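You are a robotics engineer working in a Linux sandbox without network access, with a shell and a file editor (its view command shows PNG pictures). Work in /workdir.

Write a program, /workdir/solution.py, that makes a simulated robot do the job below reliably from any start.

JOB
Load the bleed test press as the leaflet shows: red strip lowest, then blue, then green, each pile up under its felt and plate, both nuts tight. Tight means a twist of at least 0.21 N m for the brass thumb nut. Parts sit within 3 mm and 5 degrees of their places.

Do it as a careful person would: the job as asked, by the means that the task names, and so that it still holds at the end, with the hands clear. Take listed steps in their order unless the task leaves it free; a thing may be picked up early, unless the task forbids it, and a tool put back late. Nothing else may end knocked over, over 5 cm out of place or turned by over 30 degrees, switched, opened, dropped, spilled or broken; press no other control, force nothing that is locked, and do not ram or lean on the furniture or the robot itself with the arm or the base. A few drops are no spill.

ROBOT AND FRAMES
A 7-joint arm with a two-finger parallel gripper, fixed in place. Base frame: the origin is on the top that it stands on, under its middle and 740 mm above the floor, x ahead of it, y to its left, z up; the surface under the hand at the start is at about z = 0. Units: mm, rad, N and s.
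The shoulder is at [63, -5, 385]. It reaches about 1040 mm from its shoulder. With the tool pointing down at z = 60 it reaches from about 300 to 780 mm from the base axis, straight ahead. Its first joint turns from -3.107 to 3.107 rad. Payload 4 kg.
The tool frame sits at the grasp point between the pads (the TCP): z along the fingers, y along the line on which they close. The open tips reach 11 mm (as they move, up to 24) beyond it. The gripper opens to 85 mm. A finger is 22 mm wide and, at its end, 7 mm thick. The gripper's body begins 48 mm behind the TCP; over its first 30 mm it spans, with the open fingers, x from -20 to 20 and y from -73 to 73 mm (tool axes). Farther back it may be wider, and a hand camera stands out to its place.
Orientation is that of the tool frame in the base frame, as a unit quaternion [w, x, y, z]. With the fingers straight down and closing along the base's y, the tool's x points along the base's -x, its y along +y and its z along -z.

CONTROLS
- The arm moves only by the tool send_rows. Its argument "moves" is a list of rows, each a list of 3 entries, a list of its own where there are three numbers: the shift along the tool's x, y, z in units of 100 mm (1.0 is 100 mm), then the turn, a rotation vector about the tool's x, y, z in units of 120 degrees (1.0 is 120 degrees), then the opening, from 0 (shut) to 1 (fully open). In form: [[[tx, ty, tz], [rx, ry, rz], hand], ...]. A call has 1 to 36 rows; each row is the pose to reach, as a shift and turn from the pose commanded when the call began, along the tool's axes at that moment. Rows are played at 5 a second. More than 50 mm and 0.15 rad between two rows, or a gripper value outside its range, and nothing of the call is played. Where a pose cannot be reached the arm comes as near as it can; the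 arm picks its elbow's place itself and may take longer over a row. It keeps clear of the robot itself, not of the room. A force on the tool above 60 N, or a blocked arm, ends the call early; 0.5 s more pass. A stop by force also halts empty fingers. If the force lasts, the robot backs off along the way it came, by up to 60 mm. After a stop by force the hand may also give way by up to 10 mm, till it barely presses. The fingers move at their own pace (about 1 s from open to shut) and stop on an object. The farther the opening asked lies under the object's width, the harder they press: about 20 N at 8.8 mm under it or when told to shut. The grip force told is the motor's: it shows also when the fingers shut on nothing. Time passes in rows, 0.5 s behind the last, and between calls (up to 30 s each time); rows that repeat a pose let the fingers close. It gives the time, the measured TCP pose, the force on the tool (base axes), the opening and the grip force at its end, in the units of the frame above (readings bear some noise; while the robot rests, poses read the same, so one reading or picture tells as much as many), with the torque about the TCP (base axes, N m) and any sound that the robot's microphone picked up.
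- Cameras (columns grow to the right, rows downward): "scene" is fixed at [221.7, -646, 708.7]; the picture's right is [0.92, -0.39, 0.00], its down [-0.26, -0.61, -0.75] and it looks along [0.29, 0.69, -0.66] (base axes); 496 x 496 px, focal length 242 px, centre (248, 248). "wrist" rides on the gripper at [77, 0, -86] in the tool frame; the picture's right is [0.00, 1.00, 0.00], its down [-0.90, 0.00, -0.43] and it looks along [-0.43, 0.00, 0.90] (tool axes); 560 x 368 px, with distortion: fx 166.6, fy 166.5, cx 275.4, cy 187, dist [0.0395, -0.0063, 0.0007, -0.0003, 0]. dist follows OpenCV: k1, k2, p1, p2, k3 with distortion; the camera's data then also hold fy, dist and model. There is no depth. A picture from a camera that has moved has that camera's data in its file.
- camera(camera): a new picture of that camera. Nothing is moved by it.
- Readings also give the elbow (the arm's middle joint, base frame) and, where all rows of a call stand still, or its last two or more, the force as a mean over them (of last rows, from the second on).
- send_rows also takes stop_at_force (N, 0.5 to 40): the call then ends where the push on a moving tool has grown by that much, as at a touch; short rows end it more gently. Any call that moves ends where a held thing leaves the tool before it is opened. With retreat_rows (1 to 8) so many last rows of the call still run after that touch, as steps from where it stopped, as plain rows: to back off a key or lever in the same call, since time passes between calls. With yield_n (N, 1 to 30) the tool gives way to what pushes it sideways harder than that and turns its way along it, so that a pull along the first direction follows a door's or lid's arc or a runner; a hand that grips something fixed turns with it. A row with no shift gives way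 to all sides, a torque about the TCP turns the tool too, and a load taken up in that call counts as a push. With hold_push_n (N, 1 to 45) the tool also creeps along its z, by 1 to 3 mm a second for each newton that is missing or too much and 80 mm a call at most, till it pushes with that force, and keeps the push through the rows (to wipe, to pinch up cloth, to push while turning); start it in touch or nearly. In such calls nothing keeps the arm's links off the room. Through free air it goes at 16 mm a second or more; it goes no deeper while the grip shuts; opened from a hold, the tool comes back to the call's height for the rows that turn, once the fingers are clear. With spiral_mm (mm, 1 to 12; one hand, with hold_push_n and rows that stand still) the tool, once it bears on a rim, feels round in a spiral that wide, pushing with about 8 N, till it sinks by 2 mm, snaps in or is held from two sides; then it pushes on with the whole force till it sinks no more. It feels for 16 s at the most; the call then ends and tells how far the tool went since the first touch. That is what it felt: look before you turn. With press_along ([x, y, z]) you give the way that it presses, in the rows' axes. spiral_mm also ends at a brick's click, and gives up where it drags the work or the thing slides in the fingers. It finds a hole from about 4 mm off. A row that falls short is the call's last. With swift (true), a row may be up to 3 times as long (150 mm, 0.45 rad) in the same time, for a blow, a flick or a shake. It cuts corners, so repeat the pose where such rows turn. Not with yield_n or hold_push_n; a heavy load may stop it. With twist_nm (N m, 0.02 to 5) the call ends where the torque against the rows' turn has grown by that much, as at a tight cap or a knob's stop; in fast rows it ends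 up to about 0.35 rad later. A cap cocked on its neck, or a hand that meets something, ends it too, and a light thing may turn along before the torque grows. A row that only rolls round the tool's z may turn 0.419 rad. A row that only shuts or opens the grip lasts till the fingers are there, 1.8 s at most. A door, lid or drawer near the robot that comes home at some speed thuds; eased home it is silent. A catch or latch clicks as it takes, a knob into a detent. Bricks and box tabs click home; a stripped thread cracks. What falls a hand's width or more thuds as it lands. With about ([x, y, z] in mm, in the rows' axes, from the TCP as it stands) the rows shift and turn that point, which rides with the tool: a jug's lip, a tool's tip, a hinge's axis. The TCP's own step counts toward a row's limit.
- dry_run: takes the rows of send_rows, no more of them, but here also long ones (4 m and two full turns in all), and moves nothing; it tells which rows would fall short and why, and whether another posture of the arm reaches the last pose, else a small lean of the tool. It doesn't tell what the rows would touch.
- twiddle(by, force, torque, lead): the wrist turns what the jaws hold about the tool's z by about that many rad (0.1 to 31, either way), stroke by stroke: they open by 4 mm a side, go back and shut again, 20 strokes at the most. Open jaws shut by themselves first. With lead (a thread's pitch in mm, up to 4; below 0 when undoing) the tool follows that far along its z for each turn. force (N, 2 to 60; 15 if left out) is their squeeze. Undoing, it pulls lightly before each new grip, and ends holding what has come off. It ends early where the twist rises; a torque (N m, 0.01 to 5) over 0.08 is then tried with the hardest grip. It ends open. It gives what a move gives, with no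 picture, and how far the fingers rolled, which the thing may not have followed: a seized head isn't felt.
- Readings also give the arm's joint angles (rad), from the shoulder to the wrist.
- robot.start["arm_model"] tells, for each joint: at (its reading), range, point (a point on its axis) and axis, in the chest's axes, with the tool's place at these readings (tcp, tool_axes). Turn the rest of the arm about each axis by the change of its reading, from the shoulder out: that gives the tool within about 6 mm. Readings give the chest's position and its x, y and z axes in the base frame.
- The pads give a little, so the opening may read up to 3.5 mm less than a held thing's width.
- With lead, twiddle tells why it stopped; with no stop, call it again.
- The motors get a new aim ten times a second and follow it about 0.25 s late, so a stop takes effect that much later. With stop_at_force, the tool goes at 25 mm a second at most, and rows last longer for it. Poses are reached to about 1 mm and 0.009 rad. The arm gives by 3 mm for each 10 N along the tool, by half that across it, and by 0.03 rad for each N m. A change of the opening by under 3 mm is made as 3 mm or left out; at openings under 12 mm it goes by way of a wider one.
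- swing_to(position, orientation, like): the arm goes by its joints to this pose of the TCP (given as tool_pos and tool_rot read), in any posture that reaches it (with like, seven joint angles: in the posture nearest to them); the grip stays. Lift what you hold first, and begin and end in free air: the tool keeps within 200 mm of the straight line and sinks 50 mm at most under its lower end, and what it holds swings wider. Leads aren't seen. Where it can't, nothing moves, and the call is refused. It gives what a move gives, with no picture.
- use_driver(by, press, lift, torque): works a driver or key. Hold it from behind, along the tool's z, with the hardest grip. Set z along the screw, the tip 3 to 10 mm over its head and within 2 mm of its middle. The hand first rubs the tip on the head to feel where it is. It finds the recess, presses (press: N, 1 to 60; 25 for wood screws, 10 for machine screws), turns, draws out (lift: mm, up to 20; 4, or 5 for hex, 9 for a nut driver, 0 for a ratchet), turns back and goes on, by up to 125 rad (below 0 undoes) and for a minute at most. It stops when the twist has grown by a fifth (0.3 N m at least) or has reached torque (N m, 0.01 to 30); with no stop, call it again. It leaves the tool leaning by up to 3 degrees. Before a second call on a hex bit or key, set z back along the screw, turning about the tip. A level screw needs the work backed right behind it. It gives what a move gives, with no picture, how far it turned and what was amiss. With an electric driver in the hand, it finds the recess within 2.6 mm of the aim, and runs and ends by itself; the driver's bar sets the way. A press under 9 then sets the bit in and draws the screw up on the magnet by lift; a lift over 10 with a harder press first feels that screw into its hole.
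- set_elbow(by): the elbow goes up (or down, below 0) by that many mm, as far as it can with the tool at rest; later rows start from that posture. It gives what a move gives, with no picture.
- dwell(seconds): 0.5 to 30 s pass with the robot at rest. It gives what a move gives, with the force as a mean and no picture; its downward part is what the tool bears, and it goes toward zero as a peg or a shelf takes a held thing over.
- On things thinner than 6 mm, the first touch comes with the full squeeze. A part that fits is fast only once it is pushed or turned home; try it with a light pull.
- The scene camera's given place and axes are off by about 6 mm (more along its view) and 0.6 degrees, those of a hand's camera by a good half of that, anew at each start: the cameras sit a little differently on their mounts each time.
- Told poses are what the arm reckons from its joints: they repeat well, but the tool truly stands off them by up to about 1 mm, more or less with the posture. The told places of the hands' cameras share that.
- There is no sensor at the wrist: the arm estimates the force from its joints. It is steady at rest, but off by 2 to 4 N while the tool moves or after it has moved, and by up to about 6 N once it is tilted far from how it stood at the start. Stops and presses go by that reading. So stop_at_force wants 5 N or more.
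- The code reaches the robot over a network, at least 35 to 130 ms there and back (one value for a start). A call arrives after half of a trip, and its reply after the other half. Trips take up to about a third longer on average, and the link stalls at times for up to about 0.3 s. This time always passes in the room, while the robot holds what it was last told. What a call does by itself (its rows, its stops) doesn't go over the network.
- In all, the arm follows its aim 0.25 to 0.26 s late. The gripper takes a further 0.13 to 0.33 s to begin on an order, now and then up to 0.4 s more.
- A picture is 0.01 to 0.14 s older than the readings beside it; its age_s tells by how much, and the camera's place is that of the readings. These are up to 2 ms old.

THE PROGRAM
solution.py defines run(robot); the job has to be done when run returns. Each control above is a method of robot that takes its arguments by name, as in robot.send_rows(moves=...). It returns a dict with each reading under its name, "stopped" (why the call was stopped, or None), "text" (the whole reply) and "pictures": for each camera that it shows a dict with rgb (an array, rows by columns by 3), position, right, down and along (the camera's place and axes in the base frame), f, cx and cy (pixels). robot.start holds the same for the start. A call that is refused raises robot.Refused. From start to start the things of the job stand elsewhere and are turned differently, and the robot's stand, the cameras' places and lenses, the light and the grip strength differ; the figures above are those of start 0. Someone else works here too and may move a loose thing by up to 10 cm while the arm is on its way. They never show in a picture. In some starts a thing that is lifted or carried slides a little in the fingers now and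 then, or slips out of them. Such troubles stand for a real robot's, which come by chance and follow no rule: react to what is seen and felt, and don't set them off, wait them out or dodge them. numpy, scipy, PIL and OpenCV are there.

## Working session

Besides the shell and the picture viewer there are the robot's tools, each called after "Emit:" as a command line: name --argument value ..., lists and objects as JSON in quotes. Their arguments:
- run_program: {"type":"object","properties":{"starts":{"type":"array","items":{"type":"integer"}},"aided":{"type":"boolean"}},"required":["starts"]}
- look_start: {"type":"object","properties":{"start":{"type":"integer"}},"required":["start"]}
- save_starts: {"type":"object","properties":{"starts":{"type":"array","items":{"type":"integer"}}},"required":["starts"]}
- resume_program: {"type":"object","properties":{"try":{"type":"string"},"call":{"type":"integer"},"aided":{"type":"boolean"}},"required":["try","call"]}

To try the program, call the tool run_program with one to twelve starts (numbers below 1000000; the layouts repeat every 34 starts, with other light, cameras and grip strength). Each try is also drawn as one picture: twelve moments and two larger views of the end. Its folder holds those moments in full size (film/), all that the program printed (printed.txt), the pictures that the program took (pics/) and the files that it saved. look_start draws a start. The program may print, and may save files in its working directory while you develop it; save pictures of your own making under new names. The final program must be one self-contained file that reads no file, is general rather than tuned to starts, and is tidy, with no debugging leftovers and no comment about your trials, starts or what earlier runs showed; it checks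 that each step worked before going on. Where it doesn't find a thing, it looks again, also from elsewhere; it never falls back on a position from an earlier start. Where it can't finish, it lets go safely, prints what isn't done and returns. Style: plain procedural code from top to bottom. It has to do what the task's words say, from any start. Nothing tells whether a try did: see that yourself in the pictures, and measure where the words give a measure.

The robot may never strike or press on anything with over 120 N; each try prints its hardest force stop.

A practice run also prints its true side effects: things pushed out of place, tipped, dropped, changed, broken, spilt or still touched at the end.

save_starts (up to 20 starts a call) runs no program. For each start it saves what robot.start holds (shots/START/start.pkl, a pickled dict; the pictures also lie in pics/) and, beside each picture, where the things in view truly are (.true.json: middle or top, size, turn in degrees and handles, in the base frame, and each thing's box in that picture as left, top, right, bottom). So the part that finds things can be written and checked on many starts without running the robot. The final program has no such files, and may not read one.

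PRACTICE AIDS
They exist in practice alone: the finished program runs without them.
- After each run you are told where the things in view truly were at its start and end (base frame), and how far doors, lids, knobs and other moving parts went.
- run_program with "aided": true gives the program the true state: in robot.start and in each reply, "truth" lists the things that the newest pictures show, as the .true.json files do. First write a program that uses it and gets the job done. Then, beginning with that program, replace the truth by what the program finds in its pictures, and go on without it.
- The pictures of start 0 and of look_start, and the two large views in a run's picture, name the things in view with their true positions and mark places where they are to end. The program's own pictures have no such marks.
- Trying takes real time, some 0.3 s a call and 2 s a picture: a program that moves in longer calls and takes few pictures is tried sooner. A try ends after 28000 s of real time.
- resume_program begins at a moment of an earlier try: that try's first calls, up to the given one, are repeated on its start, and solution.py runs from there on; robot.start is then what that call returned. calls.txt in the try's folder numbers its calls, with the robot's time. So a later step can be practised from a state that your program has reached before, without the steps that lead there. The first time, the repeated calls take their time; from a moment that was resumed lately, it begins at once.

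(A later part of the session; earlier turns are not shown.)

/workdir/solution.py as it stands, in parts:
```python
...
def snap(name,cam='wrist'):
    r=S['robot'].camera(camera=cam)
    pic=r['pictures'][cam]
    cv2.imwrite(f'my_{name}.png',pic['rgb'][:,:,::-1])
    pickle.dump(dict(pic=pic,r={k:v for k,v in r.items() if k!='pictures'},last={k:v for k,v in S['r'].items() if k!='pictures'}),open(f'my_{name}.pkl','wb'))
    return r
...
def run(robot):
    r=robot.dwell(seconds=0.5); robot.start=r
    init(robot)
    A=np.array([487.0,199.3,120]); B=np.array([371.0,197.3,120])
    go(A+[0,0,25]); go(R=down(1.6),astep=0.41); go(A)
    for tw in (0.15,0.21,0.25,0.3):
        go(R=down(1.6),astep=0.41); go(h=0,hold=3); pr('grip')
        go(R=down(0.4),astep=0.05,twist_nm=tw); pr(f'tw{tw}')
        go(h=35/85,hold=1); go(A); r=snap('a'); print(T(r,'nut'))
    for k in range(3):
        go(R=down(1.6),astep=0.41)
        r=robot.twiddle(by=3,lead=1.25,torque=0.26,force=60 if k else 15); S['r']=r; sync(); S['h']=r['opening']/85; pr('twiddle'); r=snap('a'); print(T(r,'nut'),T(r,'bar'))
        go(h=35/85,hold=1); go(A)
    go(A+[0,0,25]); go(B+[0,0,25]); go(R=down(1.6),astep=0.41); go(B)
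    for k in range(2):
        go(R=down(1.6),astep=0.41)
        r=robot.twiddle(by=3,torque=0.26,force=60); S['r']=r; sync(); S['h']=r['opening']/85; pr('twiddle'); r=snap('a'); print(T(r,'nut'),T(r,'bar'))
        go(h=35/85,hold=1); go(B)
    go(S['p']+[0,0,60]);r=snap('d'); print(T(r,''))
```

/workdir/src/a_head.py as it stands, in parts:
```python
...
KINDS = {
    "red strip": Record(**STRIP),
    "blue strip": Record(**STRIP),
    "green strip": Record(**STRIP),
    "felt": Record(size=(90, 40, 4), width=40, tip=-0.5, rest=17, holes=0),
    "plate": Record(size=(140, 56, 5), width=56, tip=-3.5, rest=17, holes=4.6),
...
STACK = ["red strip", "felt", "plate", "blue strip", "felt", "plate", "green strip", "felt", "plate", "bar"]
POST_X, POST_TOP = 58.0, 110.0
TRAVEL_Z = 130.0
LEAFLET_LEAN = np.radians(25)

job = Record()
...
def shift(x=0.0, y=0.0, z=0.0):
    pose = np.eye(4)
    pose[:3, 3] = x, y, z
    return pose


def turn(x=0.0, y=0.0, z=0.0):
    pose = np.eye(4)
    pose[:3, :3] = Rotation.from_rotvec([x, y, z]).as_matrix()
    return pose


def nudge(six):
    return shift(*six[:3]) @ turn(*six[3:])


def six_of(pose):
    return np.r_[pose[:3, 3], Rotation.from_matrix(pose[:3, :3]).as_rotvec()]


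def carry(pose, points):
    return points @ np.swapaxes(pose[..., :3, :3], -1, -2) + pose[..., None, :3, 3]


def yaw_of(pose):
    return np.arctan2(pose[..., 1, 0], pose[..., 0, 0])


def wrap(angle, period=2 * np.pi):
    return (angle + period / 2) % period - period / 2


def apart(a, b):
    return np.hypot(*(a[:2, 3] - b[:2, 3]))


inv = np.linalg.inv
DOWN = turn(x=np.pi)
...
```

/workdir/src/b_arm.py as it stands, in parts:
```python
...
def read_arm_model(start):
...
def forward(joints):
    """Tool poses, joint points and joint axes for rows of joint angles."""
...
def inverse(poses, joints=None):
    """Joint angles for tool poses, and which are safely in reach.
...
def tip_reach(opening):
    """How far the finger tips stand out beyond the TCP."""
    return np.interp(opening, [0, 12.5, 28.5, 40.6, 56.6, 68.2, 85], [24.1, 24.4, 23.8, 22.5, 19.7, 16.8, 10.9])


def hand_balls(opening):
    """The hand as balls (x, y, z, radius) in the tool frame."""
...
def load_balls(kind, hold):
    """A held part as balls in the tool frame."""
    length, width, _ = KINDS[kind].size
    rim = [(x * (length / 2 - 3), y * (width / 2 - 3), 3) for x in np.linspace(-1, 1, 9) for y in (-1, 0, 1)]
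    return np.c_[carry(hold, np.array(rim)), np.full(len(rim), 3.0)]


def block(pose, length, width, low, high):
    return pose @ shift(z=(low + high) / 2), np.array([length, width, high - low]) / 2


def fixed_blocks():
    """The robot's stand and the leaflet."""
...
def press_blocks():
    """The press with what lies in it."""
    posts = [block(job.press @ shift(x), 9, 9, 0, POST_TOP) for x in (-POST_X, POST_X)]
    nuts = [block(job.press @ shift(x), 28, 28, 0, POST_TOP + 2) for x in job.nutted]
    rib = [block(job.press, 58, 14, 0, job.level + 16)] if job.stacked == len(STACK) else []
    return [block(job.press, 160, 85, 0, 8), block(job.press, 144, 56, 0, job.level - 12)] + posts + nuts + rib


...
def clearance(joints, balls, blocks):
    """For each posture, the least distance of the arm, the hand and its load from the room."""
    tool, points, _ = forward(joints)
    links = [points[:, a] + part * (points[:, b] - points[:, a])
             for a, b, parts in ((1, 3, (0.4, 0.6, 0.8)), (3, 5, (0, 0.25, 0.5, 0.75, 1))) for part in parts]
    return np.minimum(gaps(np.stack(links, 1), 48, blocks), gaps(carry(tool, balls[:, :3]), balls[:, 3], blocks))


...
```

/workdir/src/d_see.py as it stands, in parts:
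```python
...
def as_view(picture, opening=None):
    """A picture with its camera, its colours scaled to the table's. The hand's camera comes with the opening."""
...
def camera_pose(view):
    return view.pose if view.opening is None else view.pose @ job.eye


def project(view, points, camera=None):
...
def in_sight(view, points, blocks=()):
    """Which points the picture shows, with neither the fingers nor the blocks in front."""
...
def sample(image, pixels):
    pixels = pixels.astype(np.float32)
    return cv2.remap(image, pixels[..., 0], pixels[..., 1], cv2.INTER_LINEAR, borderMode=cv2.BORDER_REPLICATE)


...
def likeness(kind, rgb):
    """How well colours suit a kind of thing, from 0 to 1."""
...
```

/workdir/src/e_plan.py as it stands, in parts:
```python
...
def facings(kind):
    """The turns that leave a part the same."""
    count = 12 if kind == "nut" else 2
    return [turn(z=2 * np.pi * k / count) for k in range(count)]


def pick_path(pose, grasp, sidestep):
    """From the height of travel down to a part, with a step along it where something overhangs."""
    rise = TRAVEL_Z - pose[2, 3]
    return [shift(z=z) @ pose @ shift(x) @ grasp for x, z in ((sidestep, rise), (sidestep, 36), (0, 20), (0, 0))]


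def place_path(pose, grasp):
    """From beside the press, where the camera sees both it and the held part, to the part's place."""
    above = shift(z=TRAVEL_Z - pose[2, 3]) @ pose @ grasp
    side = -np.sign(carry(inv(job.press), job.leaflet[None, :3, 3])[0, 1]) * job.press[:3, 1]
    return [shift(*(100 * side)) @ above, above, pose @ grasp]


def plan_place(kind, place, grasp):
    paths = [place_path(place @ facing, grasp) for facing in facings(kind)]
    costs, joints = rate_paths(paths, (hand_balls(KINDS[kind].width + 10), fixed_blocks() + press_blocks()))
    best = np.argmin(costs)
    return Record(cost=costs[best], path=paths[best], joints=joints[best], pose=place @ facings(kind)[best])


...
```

```bash
cd /workdir/src; cat > c_move.py <<'EOF'
# ---------------------------------------------------------------- moving

def note(reply):
    """Keep the readings of a reply; tell whether its call ran to the end."""
    job.tool = shift(*reply["tool_pos"])
    job.tool[:3, :3] = Rotation.from_quat(np.roll(reply["tool_rot"], -1)).as_matrix()
    job.joints = np.array(reply["joint angles"])
    job.opening = reply["opening"]
    return not reply["stopped"]


def play(sixes, **options):
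    rows = [[list(six[:3] / 100), list(six[3:] / np.radians(120)), job.jaws / 85] for six in sixes]
    return note(job.robot.send_rows(moves=rows, **options))


def set_jaws(opening):
    job.jaws = min(opening, 85)
    play(np.zeros((3, 6)))


def move(*poses, step=30, **options):
    """Go in straight lines through tool poses; tell whether the last was reached."""
    sixes = [np.zeros(6)]
    for pose in poses:
        six = six_of(inv(job.tool) @ pose)
        change = six - sixes[-1]
        count = max(np.linalg.norm(change[:3]) / step, np.linalg.norm(change[3:]) / 0.1, 1)
        sixes += list(np.linspace(sixes[-1], six, int(np.ceil(count)) + 1)[1:])
    if len(sixes) > 37:
        return move(*poses, step=1.3 * step, **options)
    return play(sixes[1:], **options) and np.linalg.norm(job.tool[:3, 3] - poses[-1][:3, 3]) < 5


def settle(pose, within=0.3):
    """Work off what the arm has fallen short of a pose."""
    for _ in range(4):
        error = six_of(inv(job.tool) @ pose)
        if apart(job.tool, pose) + 30 * np.linalg.norm(error[3:]) < within + 0.1 and abs(error[2]) < 0.7:
            return
        move(pose)


def rise(height=TRAVEL_Z + 25):
    if job.tool[2, 3] < height:
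        move(shift(z=height - job.tool[2, 3]) @ job.tool)


def travel(pose, joints=None, load=np.zeros((0, 4))):
    """Swing through free air to a tool pose, by way of a higher one where the direct swing comes too near to something."""
    if joints is None:
        (joints,), (able,) = inverse(pose[None])
        if not able:
            return False
    balls = np.vstack([hand_balls(job.opening), load])
    blocks = fixed_blocks() + [block(shift(), 4000, 4000, 0, 70)] + (press_blocks() if job.press is not None else [])
    halfway = (job.joints + joints) / 2
    vias = np.repeat(forward(halfway[None])[0], 6, 0)
    middle = (job.tool[:3, 3] + pose[:3, 3]) / 2
    inward = [*(job.centre[:2] - middle[:2]), 0]
    vias[:, :3, 3] = [middle + np.multiply(part, inward) + [0, 0, up] for up in (20, 90, 180) for part in (0, 0.6)]
    routes = [[]] + [[(via, posture)] for via, posture, able in zip(vias, *inverse(vias, np.tile(halfway, (6, 1)))) if able]
    enough = min(20, clearance(np.array([job.joints, joints]), balls, blocks).min() - 2)

    def room(route):
        postures = np.array([job.joints] + [posture for _, posture in route] + [joints])
        return min(enough, clearance(np.linspace(postures[:-1], postures[1:], 24).reshape(-1, 7), balls, blocks).min())

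    for target, posture in max(routes, key=room) + [(pose, joints)]:
        quaternion = np.roll(Rotation.from_matrix(target[:3, :3]).as_quat(), 1)
        try:
            done = note(job.robot.swing_to(position=list(target[:3, 3]), orientation=list(quaternion), like=list(posture)))
        except job.robot.Refused:
            done = move(target)
        if not done:
            return False
    return np.linalg.norm(job.tool[:3, 3] - pose[:3, 3]) < 8


EOF
cat > d_tfit.py <<'EOF'
# ---------------------------------------------------------------- measuring things closely

def rectangle(length, width, z):
    """Points on a rectangle's sides with their outward normals."""
    along, across = np.linspace(-0.44, 0.44, 12) * length, np.linspace(-0.38, 0.38, 8) * width
    rows = [(x, side * width / 2, z, 0, side, 0) for side in (-1, 1) for x in along]
    return np.array(rows + [(side * length / 2, y, z, side, 0, 0) for side in (-1, 1) for y in across])


def circle(x, radius, z, count):
    angles = np.arange(count) * 2 * np.pi / count
    return np.array([(x + radius * c, radius * s, z, c, s, 0) for c, s in zip(np.cos(angles), np.sin(angles))])


def outline(kind, camera):
    """A thing's edges as seen from a point of its frame: points, outward normals, and which are drawn lines."""
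    spec = KINDS[kind]
    length, width, height = spec.size
    rows = circle(0, length / 2, height, 24) if kind == "nut" else rectangle(length, width, height)
    if kind != "press":
        rows[np.sum(rows[:, 3:] * (camera - rows[:, :3]), 1) > 0, 2] = 0
    if spec.holes:
        rows = np.vstack([rows] + [circle(x, spec.holes, height, 10) for x in ((0,) if kind == "nut" else (-POST_X, POST_X))])
    lines = rectangle(94.6, 44.2, height) if kind == "press" and not job.stacked else np.zeros((0, 6))
    drawn = np.arange(len(rows) + len(lines)) >= len(rows)
    rows = np.vstack([rows, lines])
    return rows[:, :3], rows[:, 3:], drawn


def edges_in(view, kind, pose, blocks):
    """The outline's points that a view shows, in the thing's frame, with their normals in the picture."""
    points, normals, drawn = outline(kind, (inv(pose) @ camera_pose(view))[:3, 3])
    seen = in_sight(view, carry(pose, points), blocks)
    along = project(view, carry(pose, points + 0.1 * np.cross(normals, [0, 0, 1]))) - project(view, carry(pose, points))
    across = along[:, ::-1] * [1, -1] / (np.linalg.norm(along, axis=1)[:, None] + 1e-9)
    return points[seen], across[seen], drawn[seen], np.abs(normals[seen, 0]) > 0.7


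def seek_edges(view, pixels, across, drawn, reach):
    """The offset of the strongest edge within reach of each pixel, and whether there is one."""
    offsets = np.arange(-reach - 2.5, reach + 2.6, 0.25)
    line = pixels[:, None] + offsets[:, None] * across[:, None]
    profile = np.mean([sample(view.rgb, line + k * (across[:, ::-1] * [1, -1])[:, None]) for k in (-1.5, -0.5, 0.5, 1.5)], 0)
    step = 4 * np.linalg.norm(gaussian_filter1d(profile, 2.4, axis=1, order=1), axis=-1)
    ridge = 16 * gaussian_filter1d(profile.mean(-1), 3, axis=1, order=2)
    strength = np.where(drawn[:, None], ridge, step)[:, 10:-10]
    peak = np.clip(strength.argmax(1), 1, strength.shape[1] - 2)
    a, b, c = (strength[np.arange(len(peak)), peak + k] for k in (-1, 0, 1))
    found = (b >= a) & (b >= c) & (b > 0.012)
    return offsets[10:-10][peak] + 0.125 * (a - c) / np.minimum(a - 2 * b + c, -1e-9) * found, found


def fit(views, kind, pose, slack, blocks=(), reaches=(4, 2, 1.5), calibrate=False):
    """Fit a thing's outline to the edges in the views.

    slack is how far each of its three shifts and three turns (degrees) may be off. With calibrate, the
    hand camera's seat is fitted as well. share is the part of the ends, or of the sides, that lies on edges.
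    """
    scale = np.r_[slack, np.array([4, 4, 4, 0.5, 0.5, 0.5]) * calibrate] * np.tile([1, 1, 1] + [np.pi / 180] * 3, 2)
    free, values, eye = scale > 0, np.zeros(12), job.eye
    for reach in reaches:
        marks = []
        for view in views:
            now = pose @ nudge(values[:6])
            points, across, drawn, ends = edges_in(view, kind, now, blocks)
            if len(points):
                pixels = project(view, carry(now, points))
                offset, found = seek_edges(view, pixels, across, drawn, reach)
                marks.append((view, points, pixels + offset[:, None] * across, across, found, ends))
        if sum(mark[4].sum() for mark in marks) < 8:
            return Record(pose=pose, share=0.0, error=np.inf)

        def errors(guess):
            values[free] = guess * scale[free]
            job.eye = eye @ nudge(values[6:])
            now = pose @ nudge(values[:6])
            return np.concatenate([np.where(found, np.sum((project(view, carry(now, points)) - edge) * across, 1), 2.0)
                                   for view, points, edge, across, found, _ in marks])

        def cost(guess):
            error = errors(guess) / 0.4
            return np.r_[np.sign(error) * np.sqrt(np.log1p(error ** 2)), guess]

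        error = np.abs(errors(least_squares(cost, values[free] / scale[free]).x))
    ends = np.concatenate([mark[5] for mark in marks])
    share = min(np.sum(error[group] < 0.8) / max(group.sum(), 4) for group in (ends, ~ends))
    return Record(pose=pose @ nudge(values[:6]), share=share, error=np.mean(np.minimum(error, 1.5)))


def best_outline(view, kind, pose, sixes, blocks=()):
    """Of a pose nudged in many ways, the one whose outline lies best on a view's edges."""
    points, across, _, ends = edges_in(view, kind, pose, blocks)
    if not len(points):
        return pose
    poses = np.array([pose @ nudge(six) for six in sixes])
    pixels = project(view, carry(poses, points))
    soft = cv2.GaussianBlur(view.rgb, (0, 0), 0.9)
    slope = np.linalg.norm(sample(soft, pixels + 0.5 * across) - sample(soft, pixels - 0.5 * across), axis=-1)
    return poses[np.argmax((slope / (slope + 0.03)) @ (1.0 + ends))]


def grid(*axes):
    return np.stack(np.meshgrid(*axes), -1).reshape(-1, len(axes)) * ([1, 1, 1] + [np.pi / 180] * 3)


def colour_share(view, kind, pose):
    """How much of a thing's top has its colour."""
    length, width, height = KINDS[kind].size
    points = carry(pose, np.vstack([rectangle(part * length, part * width, height)[:, :3] for part in (0.45, 0.7)]))
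    seen = in_sight(view, points)
    return np.sum(likeness(kind, sample(view.rgb, project(view, points)[None])[0]) * seen) / max(seen.sum(), 10)


def find_leaflet(views):
    """The foot of the leaflet: it leans back beside the press, in the plane on which the views agree."""
    along = np.arange(-400, 401, 8.0)
    sheet = np.stack(np.broadcast_arrays(along, 0, np.arange(40, 270, 8.0)[:, None]), -1)
    details = [np.tanh(12 * (cv2.GaussianBlur(view.rgb[..., 1], (0, 0), 1.5) - cv2.GaussianBlur(view.rgb[..., 1], (0, 0), 5)))
               for view in views]

    def agreement(foot):
        points = carry(foot @ turn(x=-LEAFLET_LEAN), sheet)
        shown = np.array([sample(detail, project(view, points)) * in_sight(view, points) for view, detail in zip(views, details)])
        return np.convolve((shown.sum(0) ** 2 - (shown ** 2).sum(0)).sum(0), np.ones(53), "same")

    feet = [job.press @ turn(z=side) @ shift(y=y) @ turn(z=np.radians(yaw))
            for side in (0, np.pi) for y in range(130, 331, 10) for yaw in range(-16, 17, 4)]
    foot = max(feet, key=lambda foot: agreement(foot).max())
    feet = [foot @ shift(y=y) @ turn(z=np.radians(yaw)) for y in range(-9, 10, 3) for yaw in range(-3, 4)]
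    foot = max(feet, key=lambda foot: agreement(foot).max())
    profile = agreement(foot)
    return foot @ shift(along[profile > 0.97 * profile.max()].mean())


EOF
cat > f_steps.py <<'EOF'
# ---------------------------------------------------------------- taking stock

def upright(point, height, swivel=0.0):
    """The tool pointing down over a point, its camera turned by swivel from straight away from the arm."""
    away = point[:2] - job.arm.points[0][:2]
    return shift(*point[:2], height) @ turn(z=np.arctan2(away[1], away[0]) + swivel) @ DOWN


def look_round(point, height):
    swivels = np.array([2.2, 0.75, -0.75, -2.2]) * (1 if job.joints[6] > 0 else -1)
    return [look() for swivel in swivels if travel(upright(point, height, swivel))]


def find_work_area(views):
    """The point between the specimens and the plates, or None."""
    spots = [spot(views, kind, job.tool[:3, 3], 600, KINDS[kind].rest, fixed_blocks())[0] for kind in ("green strip", "plate")]
    if min(score for score, _ in spots) < 0.25 or apart(spots[0][1], spots[1][1]) > 750:
        return None
    return (spots[0][1][:3, 3] + spots[1][1][:3, 3]) / 2


def find_press():
    """Find the press and the leaflet, and fit the hand camera's seat on the press. Give the views taken."""
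    start = job.robot.start["pictures"]
    views = [as_view(start["scene"]), as_view(start["wrist"], job.opening)]
    rise(320)
    for attempt in range(4):
        centre = find_work_area(views)
        if centre is None:
            centre = job.tool[:3, 3] * [0.9, 0.9, 1]
        job.centre = centre
        high = look_round(centre, 320)
        views += high
        for score, pose in spot(high, "press", centre, 260, 0, fixed_blocks(), 2) if high else ():
            rough = fit(high, "press", pose, (5, 5, 0, 0, 0, 3))
            if score > 0.35 and rough.share > 0.4:
                job.press, job.centre = rough.pose, rough.pose[:3, 3]
                low = look_round(job.centre, 150)
                exact = fit(high + low, "press", job.press, (5, 5, 0, 0, 0, 3), reaches=(5, 3, 2, 1.5), calibrate=True)
                if exact.share > 0.6:
                    job.press = exact.pose
                    job.leaflet = find_leaflet(high + low)
                    return high + low
                job.press, job.eye = None, np.eye(4)
                rise(320)
        views.append(look("scene"))
    raise RuntimeError("the press was not found")


def overlaps(pose, other, kind):
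    length, width, _ = KINDS[kind].size
    x, y, _ = np.abs((inv(other) @ pose)[:3, 3])
    return x < length / 2 + 4 and y < width / 2 + 4


def take_stock(views):
    """Note where the parts lie that are still to go in."""
    wanted = STACK[job.stacked:] + ["nut"] * (2 - len(job.nutted))
    blocks = fixed_blocks() + press_blocks()[:2]
    job.parts = []
    for kind in sorted(set(wanted)):
        count = wanted.count(kind)
        found = spot(views, kind, job.centre, 470, KINDS[kind].rest, blocks, count + 3)
        for score, pose in found:
            taken = overlaps(pose, job.press, "press") or any(overlaps(pose, part.pose, part.kind) for part in job.parts)
            if score > 0.3 and not taken and count:
                job.parts.append(Record(kind=kind, pose=pose))
                count -= 1


def search_again(widely):
    """Look over the table anew, at need also from around the press and with the fixed camera."""
    rise()
    set_jaws(85)
    views = look_round(job.centre, 300)
    for x, y in ((-200, -60), (0, -180), (200, -60), (0, 60)) if widely else ():
        point = carry(job.press, np.array([[x, -y * away_from_leaflet(), 0]]))[0]
        if travel(upright(point, 320)):
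            views.append(look())
    take_stock(views + [look("scene")] * widely)


def check_press(view, hidden=(), tolerance=0.0):
    """Follow the press, should it have shifted."""
    blocks = [block(job.press, 146, 58, 19, job.level + 1)] * bool(job.stacked) + list(hidden)
    seen = fit([view], "press", job.press, (3, 3, 0.5, 0, 0, 2), blocks, (3, 2, 1.5))
    if seen.share > 0.5 and apart(seen.pose, job.press) + 60 * abs(yaw_of(inv(job.press) @ seen.pose)) > tolerance:
        job.press = shift(z=-seen.pose[2, 3]) @ seen.pose
    return seen.share > 0.3


# ---------------------------------------------------------------- picking up

def locate(part):
    """The pose of a part under the hand, or None if it isn't there."""
    view, kind = look(), part.kind
    score, pose = spot([view], kind, part.pose[:3, 3], 30, part.pose[2, 3])[0]
    if score < 0.25:
        return None
    pose = min((pose @ facing for facing in facings(kind)), key=lambda pose: abs(yaw_of(inv(part.pose) @ pose)))
    seen = fit([view], kind, pose, (4, 4, 0, 0, 0, 4 * (kind != "nut")))
    return seen.pose if seen.share > 0.45 else None


def holding(kind):
    return abs(job.opening - KINDS[kind].width) < 4


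def pick_up(kind, seat):
    """Take up a part of this kind so that it can go to its seat in the press. Give the grasp, or None."""
    spec = KINDS[kind]
    for _ in range(3):
        parts = [part for part in job.parts if part.kind == kind]
        plan = plan_move(parts, job.press @ seat) if parts else None
        if plan is None:
            return None
        part = plan.part
        set_jaws(spec.width + 16)
        pose = locate(part) if travel(plan.pick.path[0], plan.pick.joints) else None
        if pose is None:
            return None
        change, part.pose = six_of(inv(part.pose) @ pose), pose
        if np.linalg.norm(change[:3]) + 80 * np.linalg.norm(change[3:]) < 12:
            break
    else:
        return None
    path = pick_path(pose @ plan.pick.facing, plan.grasp, plan.pick.sidestep)
    move(path[1], path[2])
    settle(path[2], 0.6)
    if move(path[3], step=3, stop_at_force=8):
        settle(path[3], 0.8)
        grasp = inv(pose @ plan.pick.facing) @ job.tool
        set_jaws(max(spec.width - 10, 0) if spec.width > 20 else 0)
        if holding(kind):
            job.parts, job.origin = [other for other in job.parts if other is not part], path
            if move(*path[2::-1], step=20) and holding(kind):
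                return shift(grasp[0, 3], 0, grasp[2, 3]) @ shift(*-plan.grasp[:3, 3]) @ plan.grasp
            return None
        set_jaws(spec.width + 16)
    move(*path[2::-1])
    return None


def measure_hold(view, kind, grasp):
    """The grasp as the picture shows it, since a part may slide in the fingers."""
    pose = job.tool @ inv(grasp)
    pose = best_outline(view, kind, pose, grid(np.arange(-14, 14.1, 0.7), 0, 0, 0, 0, 0))
    seen = fit([view], kind, pose, (3, 0.5, 0.2, 0, 0.2, 0.5 * (kind != "nut")), reaches=(2.5, 1.5))
    return inv(seen.pose) @ job.tool if seen.share > 0.4 else grasp


# ---------------------------------------------------------------- putting in

def lower_onto_posts(kind, place, grasp):
    """Thread a held part's holes over the posts and lower it to its place."""
    def at(height):
        return shift(z=height - place[2, 3]) @ place @ grasp

    move(at(POST_TOP + 4), step=10)
    settle(at(POST_TOP + 4), 0.2)
    if not move(at(POST_TOP - 6), step=1, stop_at_force=6):
        return False
    if kind == "nut":
        move(at(place[2, 3] - 2), step=1, stop_at_force=6)
    else:
        move(at(place[2, 3] + 0.5), step=3.5, stop_at_force=9)
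    return job.tool[2, 3] < at(place[2, 3] + 4)[2, 3]


def lower_between_posts(kind, place, grasp):
    """Lower a held strip or felt to just over its place."""
    move(shift(z=POST_TOP + 6 - place[2, 3]) @ place @ grasp)
    if not move(shift(z=14) @ place @ grasp, step=5, stop_at_force=8):
        return False
    grasp = measure_hold(look(), kind, grasp)
    move(shift(z=3.5) @ place @ grasp, step=3, stop_at_force=8)
    settle(shift(z=3.5) @ place @ grasp)
    move(shift(z=0.8) @ place @ grasp, step=1, stop_at_force=6)
    return True


def put_in(kind, seat, grasp):
    """Bring the held part to its seat in the press and let go; tell whether that worked."""
    plan = plan_place(kind, job.press @ seat, grasp)
    facing = inv(job.press @ seat) @ plan.pose
    if not travel(plan.path[0], plan.joints, load_balls(kind, inv(grasp))):
        return False
    for _ in range(5):
        if not holding(kind):
            return False
        view = look()
        grasp = measure_hold(view, kind, grasp)
        length, width, height = KINDS[kind].size
        check_press(view, [block(job.tool @ inv(grasp), length + 6, width + 6, -1, height + 1)], 1.5)
        place = job.press @ seat @ facing
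        beside, above, _ = place_path(place, grasp)
        move(above)
        lower = lower_onto_posts if KINDS[kind].holes else lower_between_posts
        if lower(kind, place, grasp) and holding(kind):
            set_jaws(KINDS[kind].width + 12)
            move(shift(z=above[2, 3] - job.tool[2, 3]) @ job.tool)
            return True
        move(shift(z=above[2, 3] - job.tool[2, 3]) @ job.tool, beside, step=15)
    return False


def lies_right(kind, seat):
    """Look at the part just put in. One that lies askew counts as loose again."""
    view = look()
    check_press(view)
    if KINDS[kind].holes:
        return True
    place = job.press @ seat
    posts = press_blocks()[2:4]
    pose = best_outline(view, kind, place, grid(np.arange(-9, 9.1), np.arange(-6, 6.1), 0, 0, 0, np.arange(-6, 6.1, 2)), posts)
    seen = fit([view], kind, pose, (3, 3, 0, 0, 0, 3), posts, (2, 1.5))
    if apart(seen.pose, place) < 1.8 and abs(yaw_of(inv(place) @ seen.pose)) < np.radians(3):
        return True
    job.parts.append(Record(kind=kind, pose=seen.pose))
    return False


def bring(kind, seat):
    """Get one part from the table to its seat in the press."""
    for attempt in range(6):
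        grasp = pick_up(kind, seat)
        if grasp is not None and put_in(kind, seat, grasp):
            if lies_right(kind, seat):
                return
        else:
            let_go()
            search_again(widely=attempt > 0)
    raise RuntimeError(f"a {kind} could not be put in")


def let_go():
    """Lay a part that is still held back where it was taken from, and lift the hand."""
    if job.opening > job.jaws + 4 and job.origin is not None:
        rise()
        travel(job.origin[0])
        move(*job.origin[1:3])
        move(shift(z=1) @ job.origin[3], step=2, stop_at_force=6)
        set_jaws(job.opening + 14)
        move(*job.origin[2::-1])
    rise()


# ---------------------------------------------------------------- the nuts

def reach_nut(x):
    """Set the open fingers around the nut on a post; give the tool's pose there."""
    post = job.press @ shift(x)
    rise()
    set_jaws(40)
    travel(upright(post[:3, 3], 155, STROKE / 2))
    view = look()
    check_press(view)
    post = job.press @ shift(x, 0, job.nutted[x])
    seen = fit([view], "nut", post, (2, 2, 0, 0, 0, 0))
    pose = upright(post[:3, 3], post[2, 3] + KINDS["nut"].tip + tip_reach(28), STROKE / 2)
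    move(pose, step=4, stop_at_force=8)
    settle(pose)
    return pose


def turn_nut(x, most, twist=None):
    """Turn the nut on a post down by strokes, by an angle at most or till it resists with the twist twice running."""
    pose = reach_nut(x)
    turned, resisted = 0.0, 0
    while turned < most - 0.1 and resisted < 2:
        set_jaws(0)
        if not holding("nut"):
            raise RuntimeError("a nut is not on its post")
        before = job.tool
        angles = np.linspace(0, min(STROKE, most - turned), 15 if twist else 9)[1:]
        free = play([np.array([0, 0, angle * PITCH / (2 * np.pi), 0, 0, angle]) for angle in angles], **({"twist_nm": twist} if twist else {}))
        angle = six_of(inv(before) @ job.tool)[5]
        turned += angle
        resisted = 0 if free else resisted + 1 if angle < 0.4 else 1
        job.nutted[x] = max(job.nutted[x] - angle * PITCH / (2 * np.pi), job.level)
        pose[2, 3] = job.nutted[x] + KINDS["nut"].tip + tip_reach(28)
        job.jaws = 35
        back = np.linspace(0, -angle, int(abs(angle) / 0.4) + 2)[1:]
        play([np.zeros(6)] * 3 + [np.array([0, 0, 0, 0, 0, angle]) for angle in back])
        settle(pose, 0.6)
    rise()
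    return turned, resisted >= 2


def fasten_nuts():
    """Run both nuts down to the bar before either is tightened, so that the bar stays level."""
    for x in (POST_X, -POST_X):
        bring("nut", shift(x, 0, job.level + THREAD))
        job.nutted[x] = job.level + THREAD
        turn_nut(x, 2 * np.pi * (THREAD - 1) / PITCH)
    for _ in range(3):
        results = [turn_nut(x, 4 * np.pi, TWIST) for x in (-POST_X, POST_X)]
        if all(tight and turned < 1 for turned, tight in results):
            return
    raise RuntimeError("the nuts did not come tight")


# ---------------------------------------------------------------- the job

def run(robot):
    job.robot, job.arm, job.eye = robot, read_arm_model(robot.start), np.eye(4)
    job.press = job.leaflet = job.origin = None
    job.parts, job.boards, job.nutted = [], [], {}
    job.stacked, job.level = 0, KINDS["press"].size[2]
    note(robot.start)
    job.jaws, job.centre = job.opening, job.tool[:3, 3]
    try:
        take_stock(find_press())
        job.boards = [block(part.pose, *np.add(KINDS[part.kind].size[:2], (16, 36)), -17, -12)
                      for part in job.parts if KINDS[part.kind].rest]
        for kind in STACK:
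            bring(kind, shift(z=job.level))
            job.stacked += 1
            job.level += KINDS[kind].size[2]
        fasten_nuts()
        print("The press is loaded and both nuts are tight.")
    except (RuntimeError, robot.Refused) as trouble:
        let_go()
        print(f"Not done: {', '.join(STACK[job.stacked:] + ['tightening the nuts'])}. Reason: {trouble}.")
    rise(220)
EOF
python3 - <<'EOF'
s=open('a_head.py').read()
s=s.replace("TRAVEL_Z = 130.0\n","THREAD, PITCH = 7.0, 1.25  # a nut drops on its post till it is THREAD over the bar\nSTROKE, TWIST = 2.9, 0.28\nTRAVEL_Z = 130.0\n")
open('a_head.py','w').write(s)
s=open('e_plan.py').read()
s=s.replace('''def place_path(pose, grasp):''','''def away_from_leaflet():
    """The side of the press, as a sign along its y, that is free."""
    return -np.sign((inv(job.press) @ job.leaflet)[1, 3])


def place_path(pose, grasp):''').replace('''    side = -np.sign(carry(inv(job.press), job.leaflet[None, :3, 3])[0, 1]) * job.press[:3, 1]
    return [shift(*(100 * side)) @ above, above, pose @ grasp]''','''    return [shift(*100 * away_from_leaflet() * job.press[:3, 1]) @ above, above, pose @ grasp]''')
open('e_plan.py','w').write(s)
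EOF
cat > z_debug.py <<'EOF'


# ======================= DEBUG (development builds only)
import pickle, time
np.set_printoptions(precision=1, suppress=True, linewidth=200)
DBG = Record(views=[], t=0, truth=[], reply=None)
NM = {'red carpet strip': 'red strip', 'blue carpet strip': 'blue strip', 'green carpet strip': 'green strip', 'white felt pad': 'felt', 'clear press plate': 'plate', 'blue pressure bar': 'bar', 'brass thumb nut': 'nut', 'bleed test press': 'press'}
def fp(p): return '(%.1f %.1f %.1f y%.1f t%.1f)' % (*p[:3, 3], np.degrees(yaw_of(p)), np.degrees(np.arccos(min(1, abs(p[2, 2])))))
def near(kind, pose):
    c = (pose @ shift(z=KINDS[kind].size[2] / 2))[:3, 3]
    T = [t for t in DBG.truth if NM.get(t['name']) == kind]
    if not T: return ''
    t = min(T, key=lambda t: np.linalg.norm(t['centre'] - c))
    d = pose[:3, :3].T @ (c - t['centre'])
    return 'err[%.1f %.1f z%.1f y%.1f] tilt %s' % (d[0], d[1], c[2] - t['centre'][2] + {'bar': 8, 'press': 46}.get(kind, 0), 0 if kind == 'nut' else np.degrees(wrap(yaw_of(pose) - np.radians(t['yaw']), np.pi)), t['tilt'])
def say(*a): print('%6.1f' % DBG.t, *a, flush=True)
_note = note
def note(reply):
    DBG.t = reply['t']; DBG.reply = reply; r = _note(reply)
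    if reply['stopped'] or 'out of reach' in reply['text']: say('  STOP', str(reply['stopped'])[:70], fp(job.tool), 'F', reply['ft_force'], 'op', reply['opening'], 'REACH' * ('out of reach' in reply['text']))
    for k in reply:
        if 'sound' in k or 'heard' in k: say('  SOUND', reply[k])
    return r
def look(camera='wrist'):
    r = job.robot.camera(camera=camera); pic = r['pictures'][camera]; DBG.truth = r.get('truth', [])
    import inspect
    rec = dict(pic=pic, opening=job.opening if camera == 'wrist' else None, tool=job.tool, truth=DBG.truth, t=DBG.t, by=[f.function for f in inspect.stack()[1:5]], job={k: v for k, v in vars(job).items() if k != 'robot'})
    pickle.dump(rec, open('v%03d.pkl' % len(DBG.views), 'wb')); DBG.views.append(1)
    v = as_view(pic, rec['opening']); v.n = len(DBG.views) - 1
    return v
_fit = fit
def fit(views, kind, pose, *a, **k):
    import inspect
    r = _fit(views, kind, pose, *a, **k)
    by = inspect.stack()[1].function
    say('  fit', by, kind, 'v', getattr(views[-1], 'n', '?'), fp(r.pose), 'share %.2f e %.2f' % (r.share, r.error), near(kind, r.pose))
    if k.get('calibrate'): say('  eye', six_of(job.eye) * [1, 1, 1, 573, 573, 573])
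    return r
_spot = spot
def spot(views, kind, centre, span, *a, **k):
    r = _spot(views, kind, centre, span, *a, **k)
    if span > 100 or r[0][0] < 0.45: say('  spot', kind, ' '.join('%.2f(%d,%d)' % (s, *p[:2, 3]) for s, p in r))
    return r
_plan_move = plan_move
def plan_move(parts, place):
    r = _plan_move(parts, place)
    say('PLAN', parts[0].kind, 'NONE' if r is None else 'cost %.0f lean %.0f side %d at %s' % (r.cost, np.degrees(np.arcsin(-r.grasp[0, 2])), r.pick.sidestep, fp(r.part.pose)))
    return r
_travel = travel
def travel(pose, joints=None, *a):
    t = DBG.t; r = _travel(pose, joints, *a)
    if not r or joints is not None and np.abs(joints - job.joints).max() > 0.15: say('  TRAVEL', r, fp(pose), 'want', joints, 'got', job.joints)
    return r
_mh = measure_hold
def measure_hold(view, kind, grasp):
    r = _mh(view, kind, grasp); say('  hold change', six_of(grasp @ inv(r)) * [1, 1, 1, 57, 57, 57], 'nominal', near(kind, job.tool @ inv(grasp)), 'op', job.opening); return r
_fl = find_leaflet
def find_leaflet(views):
    r = _fl(views); say('  leaflet', fp(r @ shift(y=96)), [(t['centre'], t['yaw']) for t in DBG.truth if t['name'] == 'leaflet']); return r
_tn = turn_nut
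def turn_nut(*a):
    r = _tn(*a); say('NUT', a, r); return r
EOF
cd ..; cat > build.sh <<'EOF'
#!/bin/bash
cd /workdir; if [ "$1" = final ]; then cat src/[a-y]_*.py > solution.py; else cat src/[a-z]_*.py > solution.py; fi; python3 -c "import ast;ast.parse(open('/workdir/solution.py').read())"; wc -l solution.py
EOF
chmod +x build.sh; ./build.sh
```

```text
1024 solution.py
```

Emit:
run_program --starts '[0]' --aided true

```text
start 0: the program ran to its end; ended at 1195 s after 719 calls; force stops 0; side effects: none; picture: runs/015_start0/film.png
truly, at the start (base frame, mm): red carpet strip middle [624.0, 146.0, 23.0], turned -11.0 degrees; white felt pad middle [731.0, 46.0, 19.0], turned -11.0 degrees; clear press plate middle [220.0, 160.0, 20.0], turned 21.0 degrees; blue carpet strip middle [639.0, 223.0, 23.0], turned -11.0 degrees; white felt pad middle [746.0, 123.0, 19.0], turned -11.0 degrees; clear press plate middle [188.0, 244.0, 20.0], turned 21.0 degrees; green carpet strip middle [610.0, 70.0, 23.0], turned -11.0 degrees; white felt pad middle [761.0, 200.0, 19.0], turned -11.0 degrees; clear press plate middle [156.0, 328.0, 20.0], turned 21.0 degrees; blue pressure bar middle [398.0, 330.0, 13.0], turned -9.0 degrees; brass thumb nut middle [350.0, 113.0, 8.0], turned 126.0 degrees; brass thumb nut middle [351.0, -50.0, 8.0], turned 64.0 degrees; leaflet middle [473.0, 505.0, 133.0], turned 3.0 degrees; bleed test press middle [430.0, 200.0, 55.0], turned 0.0 degrees; plate board middle [188.0, 244.0, 9.0], turned 21.0 degrees; specimen board middle [685.0, 135.0, 9.0], turned -11.0 degrees
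truly, at the end (base frame, mm): red carpet strip middle [428.0, 200.0, 23.0], turned -1.0 degrees; white felt pad middle [431.0, 201.0, 31.0], turned -1.0 degrees; clear press plate middle [430.0, 199.0, 75.0], turned -1.0 degrees; blue carpet strip middle [429.0, 199.0, 43.0], turned 0.0 degrees; white felt pad middle [431.0, 200.0, 51.0], turned -1.0 degrees; clear press plate middle [430.0, 200.0, 55.0], turned -1.0 degrees; green carpet strip middle [431.0, 199.0, 63.0], turned -2.0 degrees; white felt pad middle [431.0, 200.0, 71.0], turned -1.0 degrees; clear press plate middle [430.0, 199.0, 35.0], turned -1.0 degrees; blue pressure bar middle [429.0, 199.0, 91.0], turned -1.0 degrees; brass thumb nut middle [488.0, 199.0, 95.0], turned 32.0 degrees; brass thumb nut middle [372.0, 201.0, 95.0], turned -8.0 degrees; bleed test press middle [430.0, 200.0, 55.0], turned -1.0 degrees; specimen board middle [685.0, 135.0, 9.0], turned -11.0 degrees; leaflet middle [473.0, 505.0, 133.0], turned 3.0 degrees; plate board middle [188.0, 244.0, 9.0], turned 21.0 degrees
  STOP stopped in row 3: the torque grew by the amount asked; the commanded p (487.4 199.9 118.5 y78.3 t0.3) F [0.7, -0.9, -0.1] op 27.3 
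1065.1   STOP stopped in row 4: the torque grew by the amount asked; the commanded p (487.3 199.3 118.2 y76.2 t0.5) F [0.3, -0.7, -0.7] op 27.7 
1083.3 NUT (58.0, 12.566370614359172, 0.28) (np.float64(12.559817060621276), False)
1087.8   fit check_press press v 69 (428.5 199.6 0.0 y-1.1 t0.0) share 0.89 e 0.20 err[-1.5 -0.5 z0.0 y-0.1] tilt 0
1087.8   fit reach_nut nut v 69 (370.7 200.8 88.0 y-1.1 t0.0) share 0.43 e 0.76 err[-1.3 -0.3 z1.0 y0.0] tilt 0
1097.1   STOP stopped in row 3: the torque grew by the amount asked; the commanded p (371.2 200.5 118.5 y92.9 t0.2) F [-0.1, -1.4, 0.2] op 27.7 
1104.0   STOP stopped in row 3: the torque grew by the amount asked; the commanded p (371.3 200.3 119.4 y94.1 t0.0) F [0.3, -0.9, 0.3] op 27.3 
1110.3 NUT (-58.0, 12.566370614359172, 0.28) (np.float64(0.7807308562845927), True)
1113.7   fit check_press press v 70 (429.0 199.9 0.0 y-1.1 t0.0) share 0.75 e 0.05 err[-1.0 -0.2 z0.0 y-0.1] tilt 0
1113.7   fit reach_nut nut v 70 (486.9 198.9 88.0 y-1.1 t0.0) share 0.64 e 0.58 err[-1.1 -0.1 z1.0 y0.0] tilt 0
1123.2   STOP stopped in row 5: the torque grew by the amount asked; the commanded p (486.7 197.7 115.4 y74.4 t0.4) F [0.6, -1.9, 0.0] op 27.7 
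1130.6   STOP stopped in row 4: the torque grew by the amount asked; the commanded p (487.1 198.6 117.9 y73.2 t0.3) F [0.3, 0.2, 0.1] op 27.7 
1148.8   STOP stopped in row 2: the torque grew by the amount asked; the commanded p (487.4 197.9 118.9 y105.0 t0.3) F [0.8, -2.0, 0.3] op 27.7 
1154.1   STOP stopped in row 4: the torque grew by the amount asked; the commanded p (487.3 199.0 118.3 y74.9 t0.1) F [-1.4, 0.2, 0.1] op 27.7 
1159.7   STOP stopped in row 4: the torque grew by the amount asked; the commanded p (487.5 199.4 118.3 y74.4 t0.3) F [-0.9, 0.3, -1.3] op 27.7 
1175.2   STOP stopped in row 4: the torque grew by the amount asked; the commanded p (487.2 198.2 118.1 y74.3 t0.2) F [0.5, 0.4, -0.1] op 27.3 
1182.7   STOP stopped in row 9: the torque grew by the amount asked; the commanded p (486.7 198.3 118.0 y15.6 t0.0) F [0.7, 0.9, 0.4] op 27.3 
1189.8   STOP stopped in row 2: the torque grew by the amount asked; the commanded p (486.8 200.7 118.4 y104.5 t0.1) F [1.0, -1.4, 0.4] op 27.3 
1193.7 NUT (58.0, 12.566370614359172, 0.28) (np.float64(10.474961851115742), True)
Not done: tightening the nuts. Reason: the nuts did not come tight.
```

```bash
cd /workdir; ls; wc -l src/*; cat build.sh; ls runs; nproc; free -g
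```

```text
build.sh
d0.npy
dev.py
devlib.py
kin0.py
lay.py
m1.py
m2.py
mont.py
pics
runs
shots
solution.py
src
start0
t1.py
tab.py
tplan.py
vis0.py
   79 src/a_head.py
  146 src/b_arm.py
   79 src/c_move.py
  128 src/d_see.py
  134 src/d_tfit.py
   71 src/e_plan.py
  325 src/f_steps.py
   62 src/z_debug.py
 1024 total
#!/bin/bash
cd /workdir; if [ "$1" = final ]; then cat src/[a-y]_*.py > solution.py; else cat src/[a-z]_*.py > solution.py; fi; python3 -c "import ast;ast.parse(open('/workdir/solution.py').read())"; wc -l solution.py
002_start1
004_start0
005_start0
006_start0
007_start0
008_start0
009_start0
010_start0
011_start0
012_start0
013_start0
014_start0
015_start0
2
               total        used        free      shared  buff/cache   available
Mem:               3           0           3           0           0           3
Swap:              0           0           0
```

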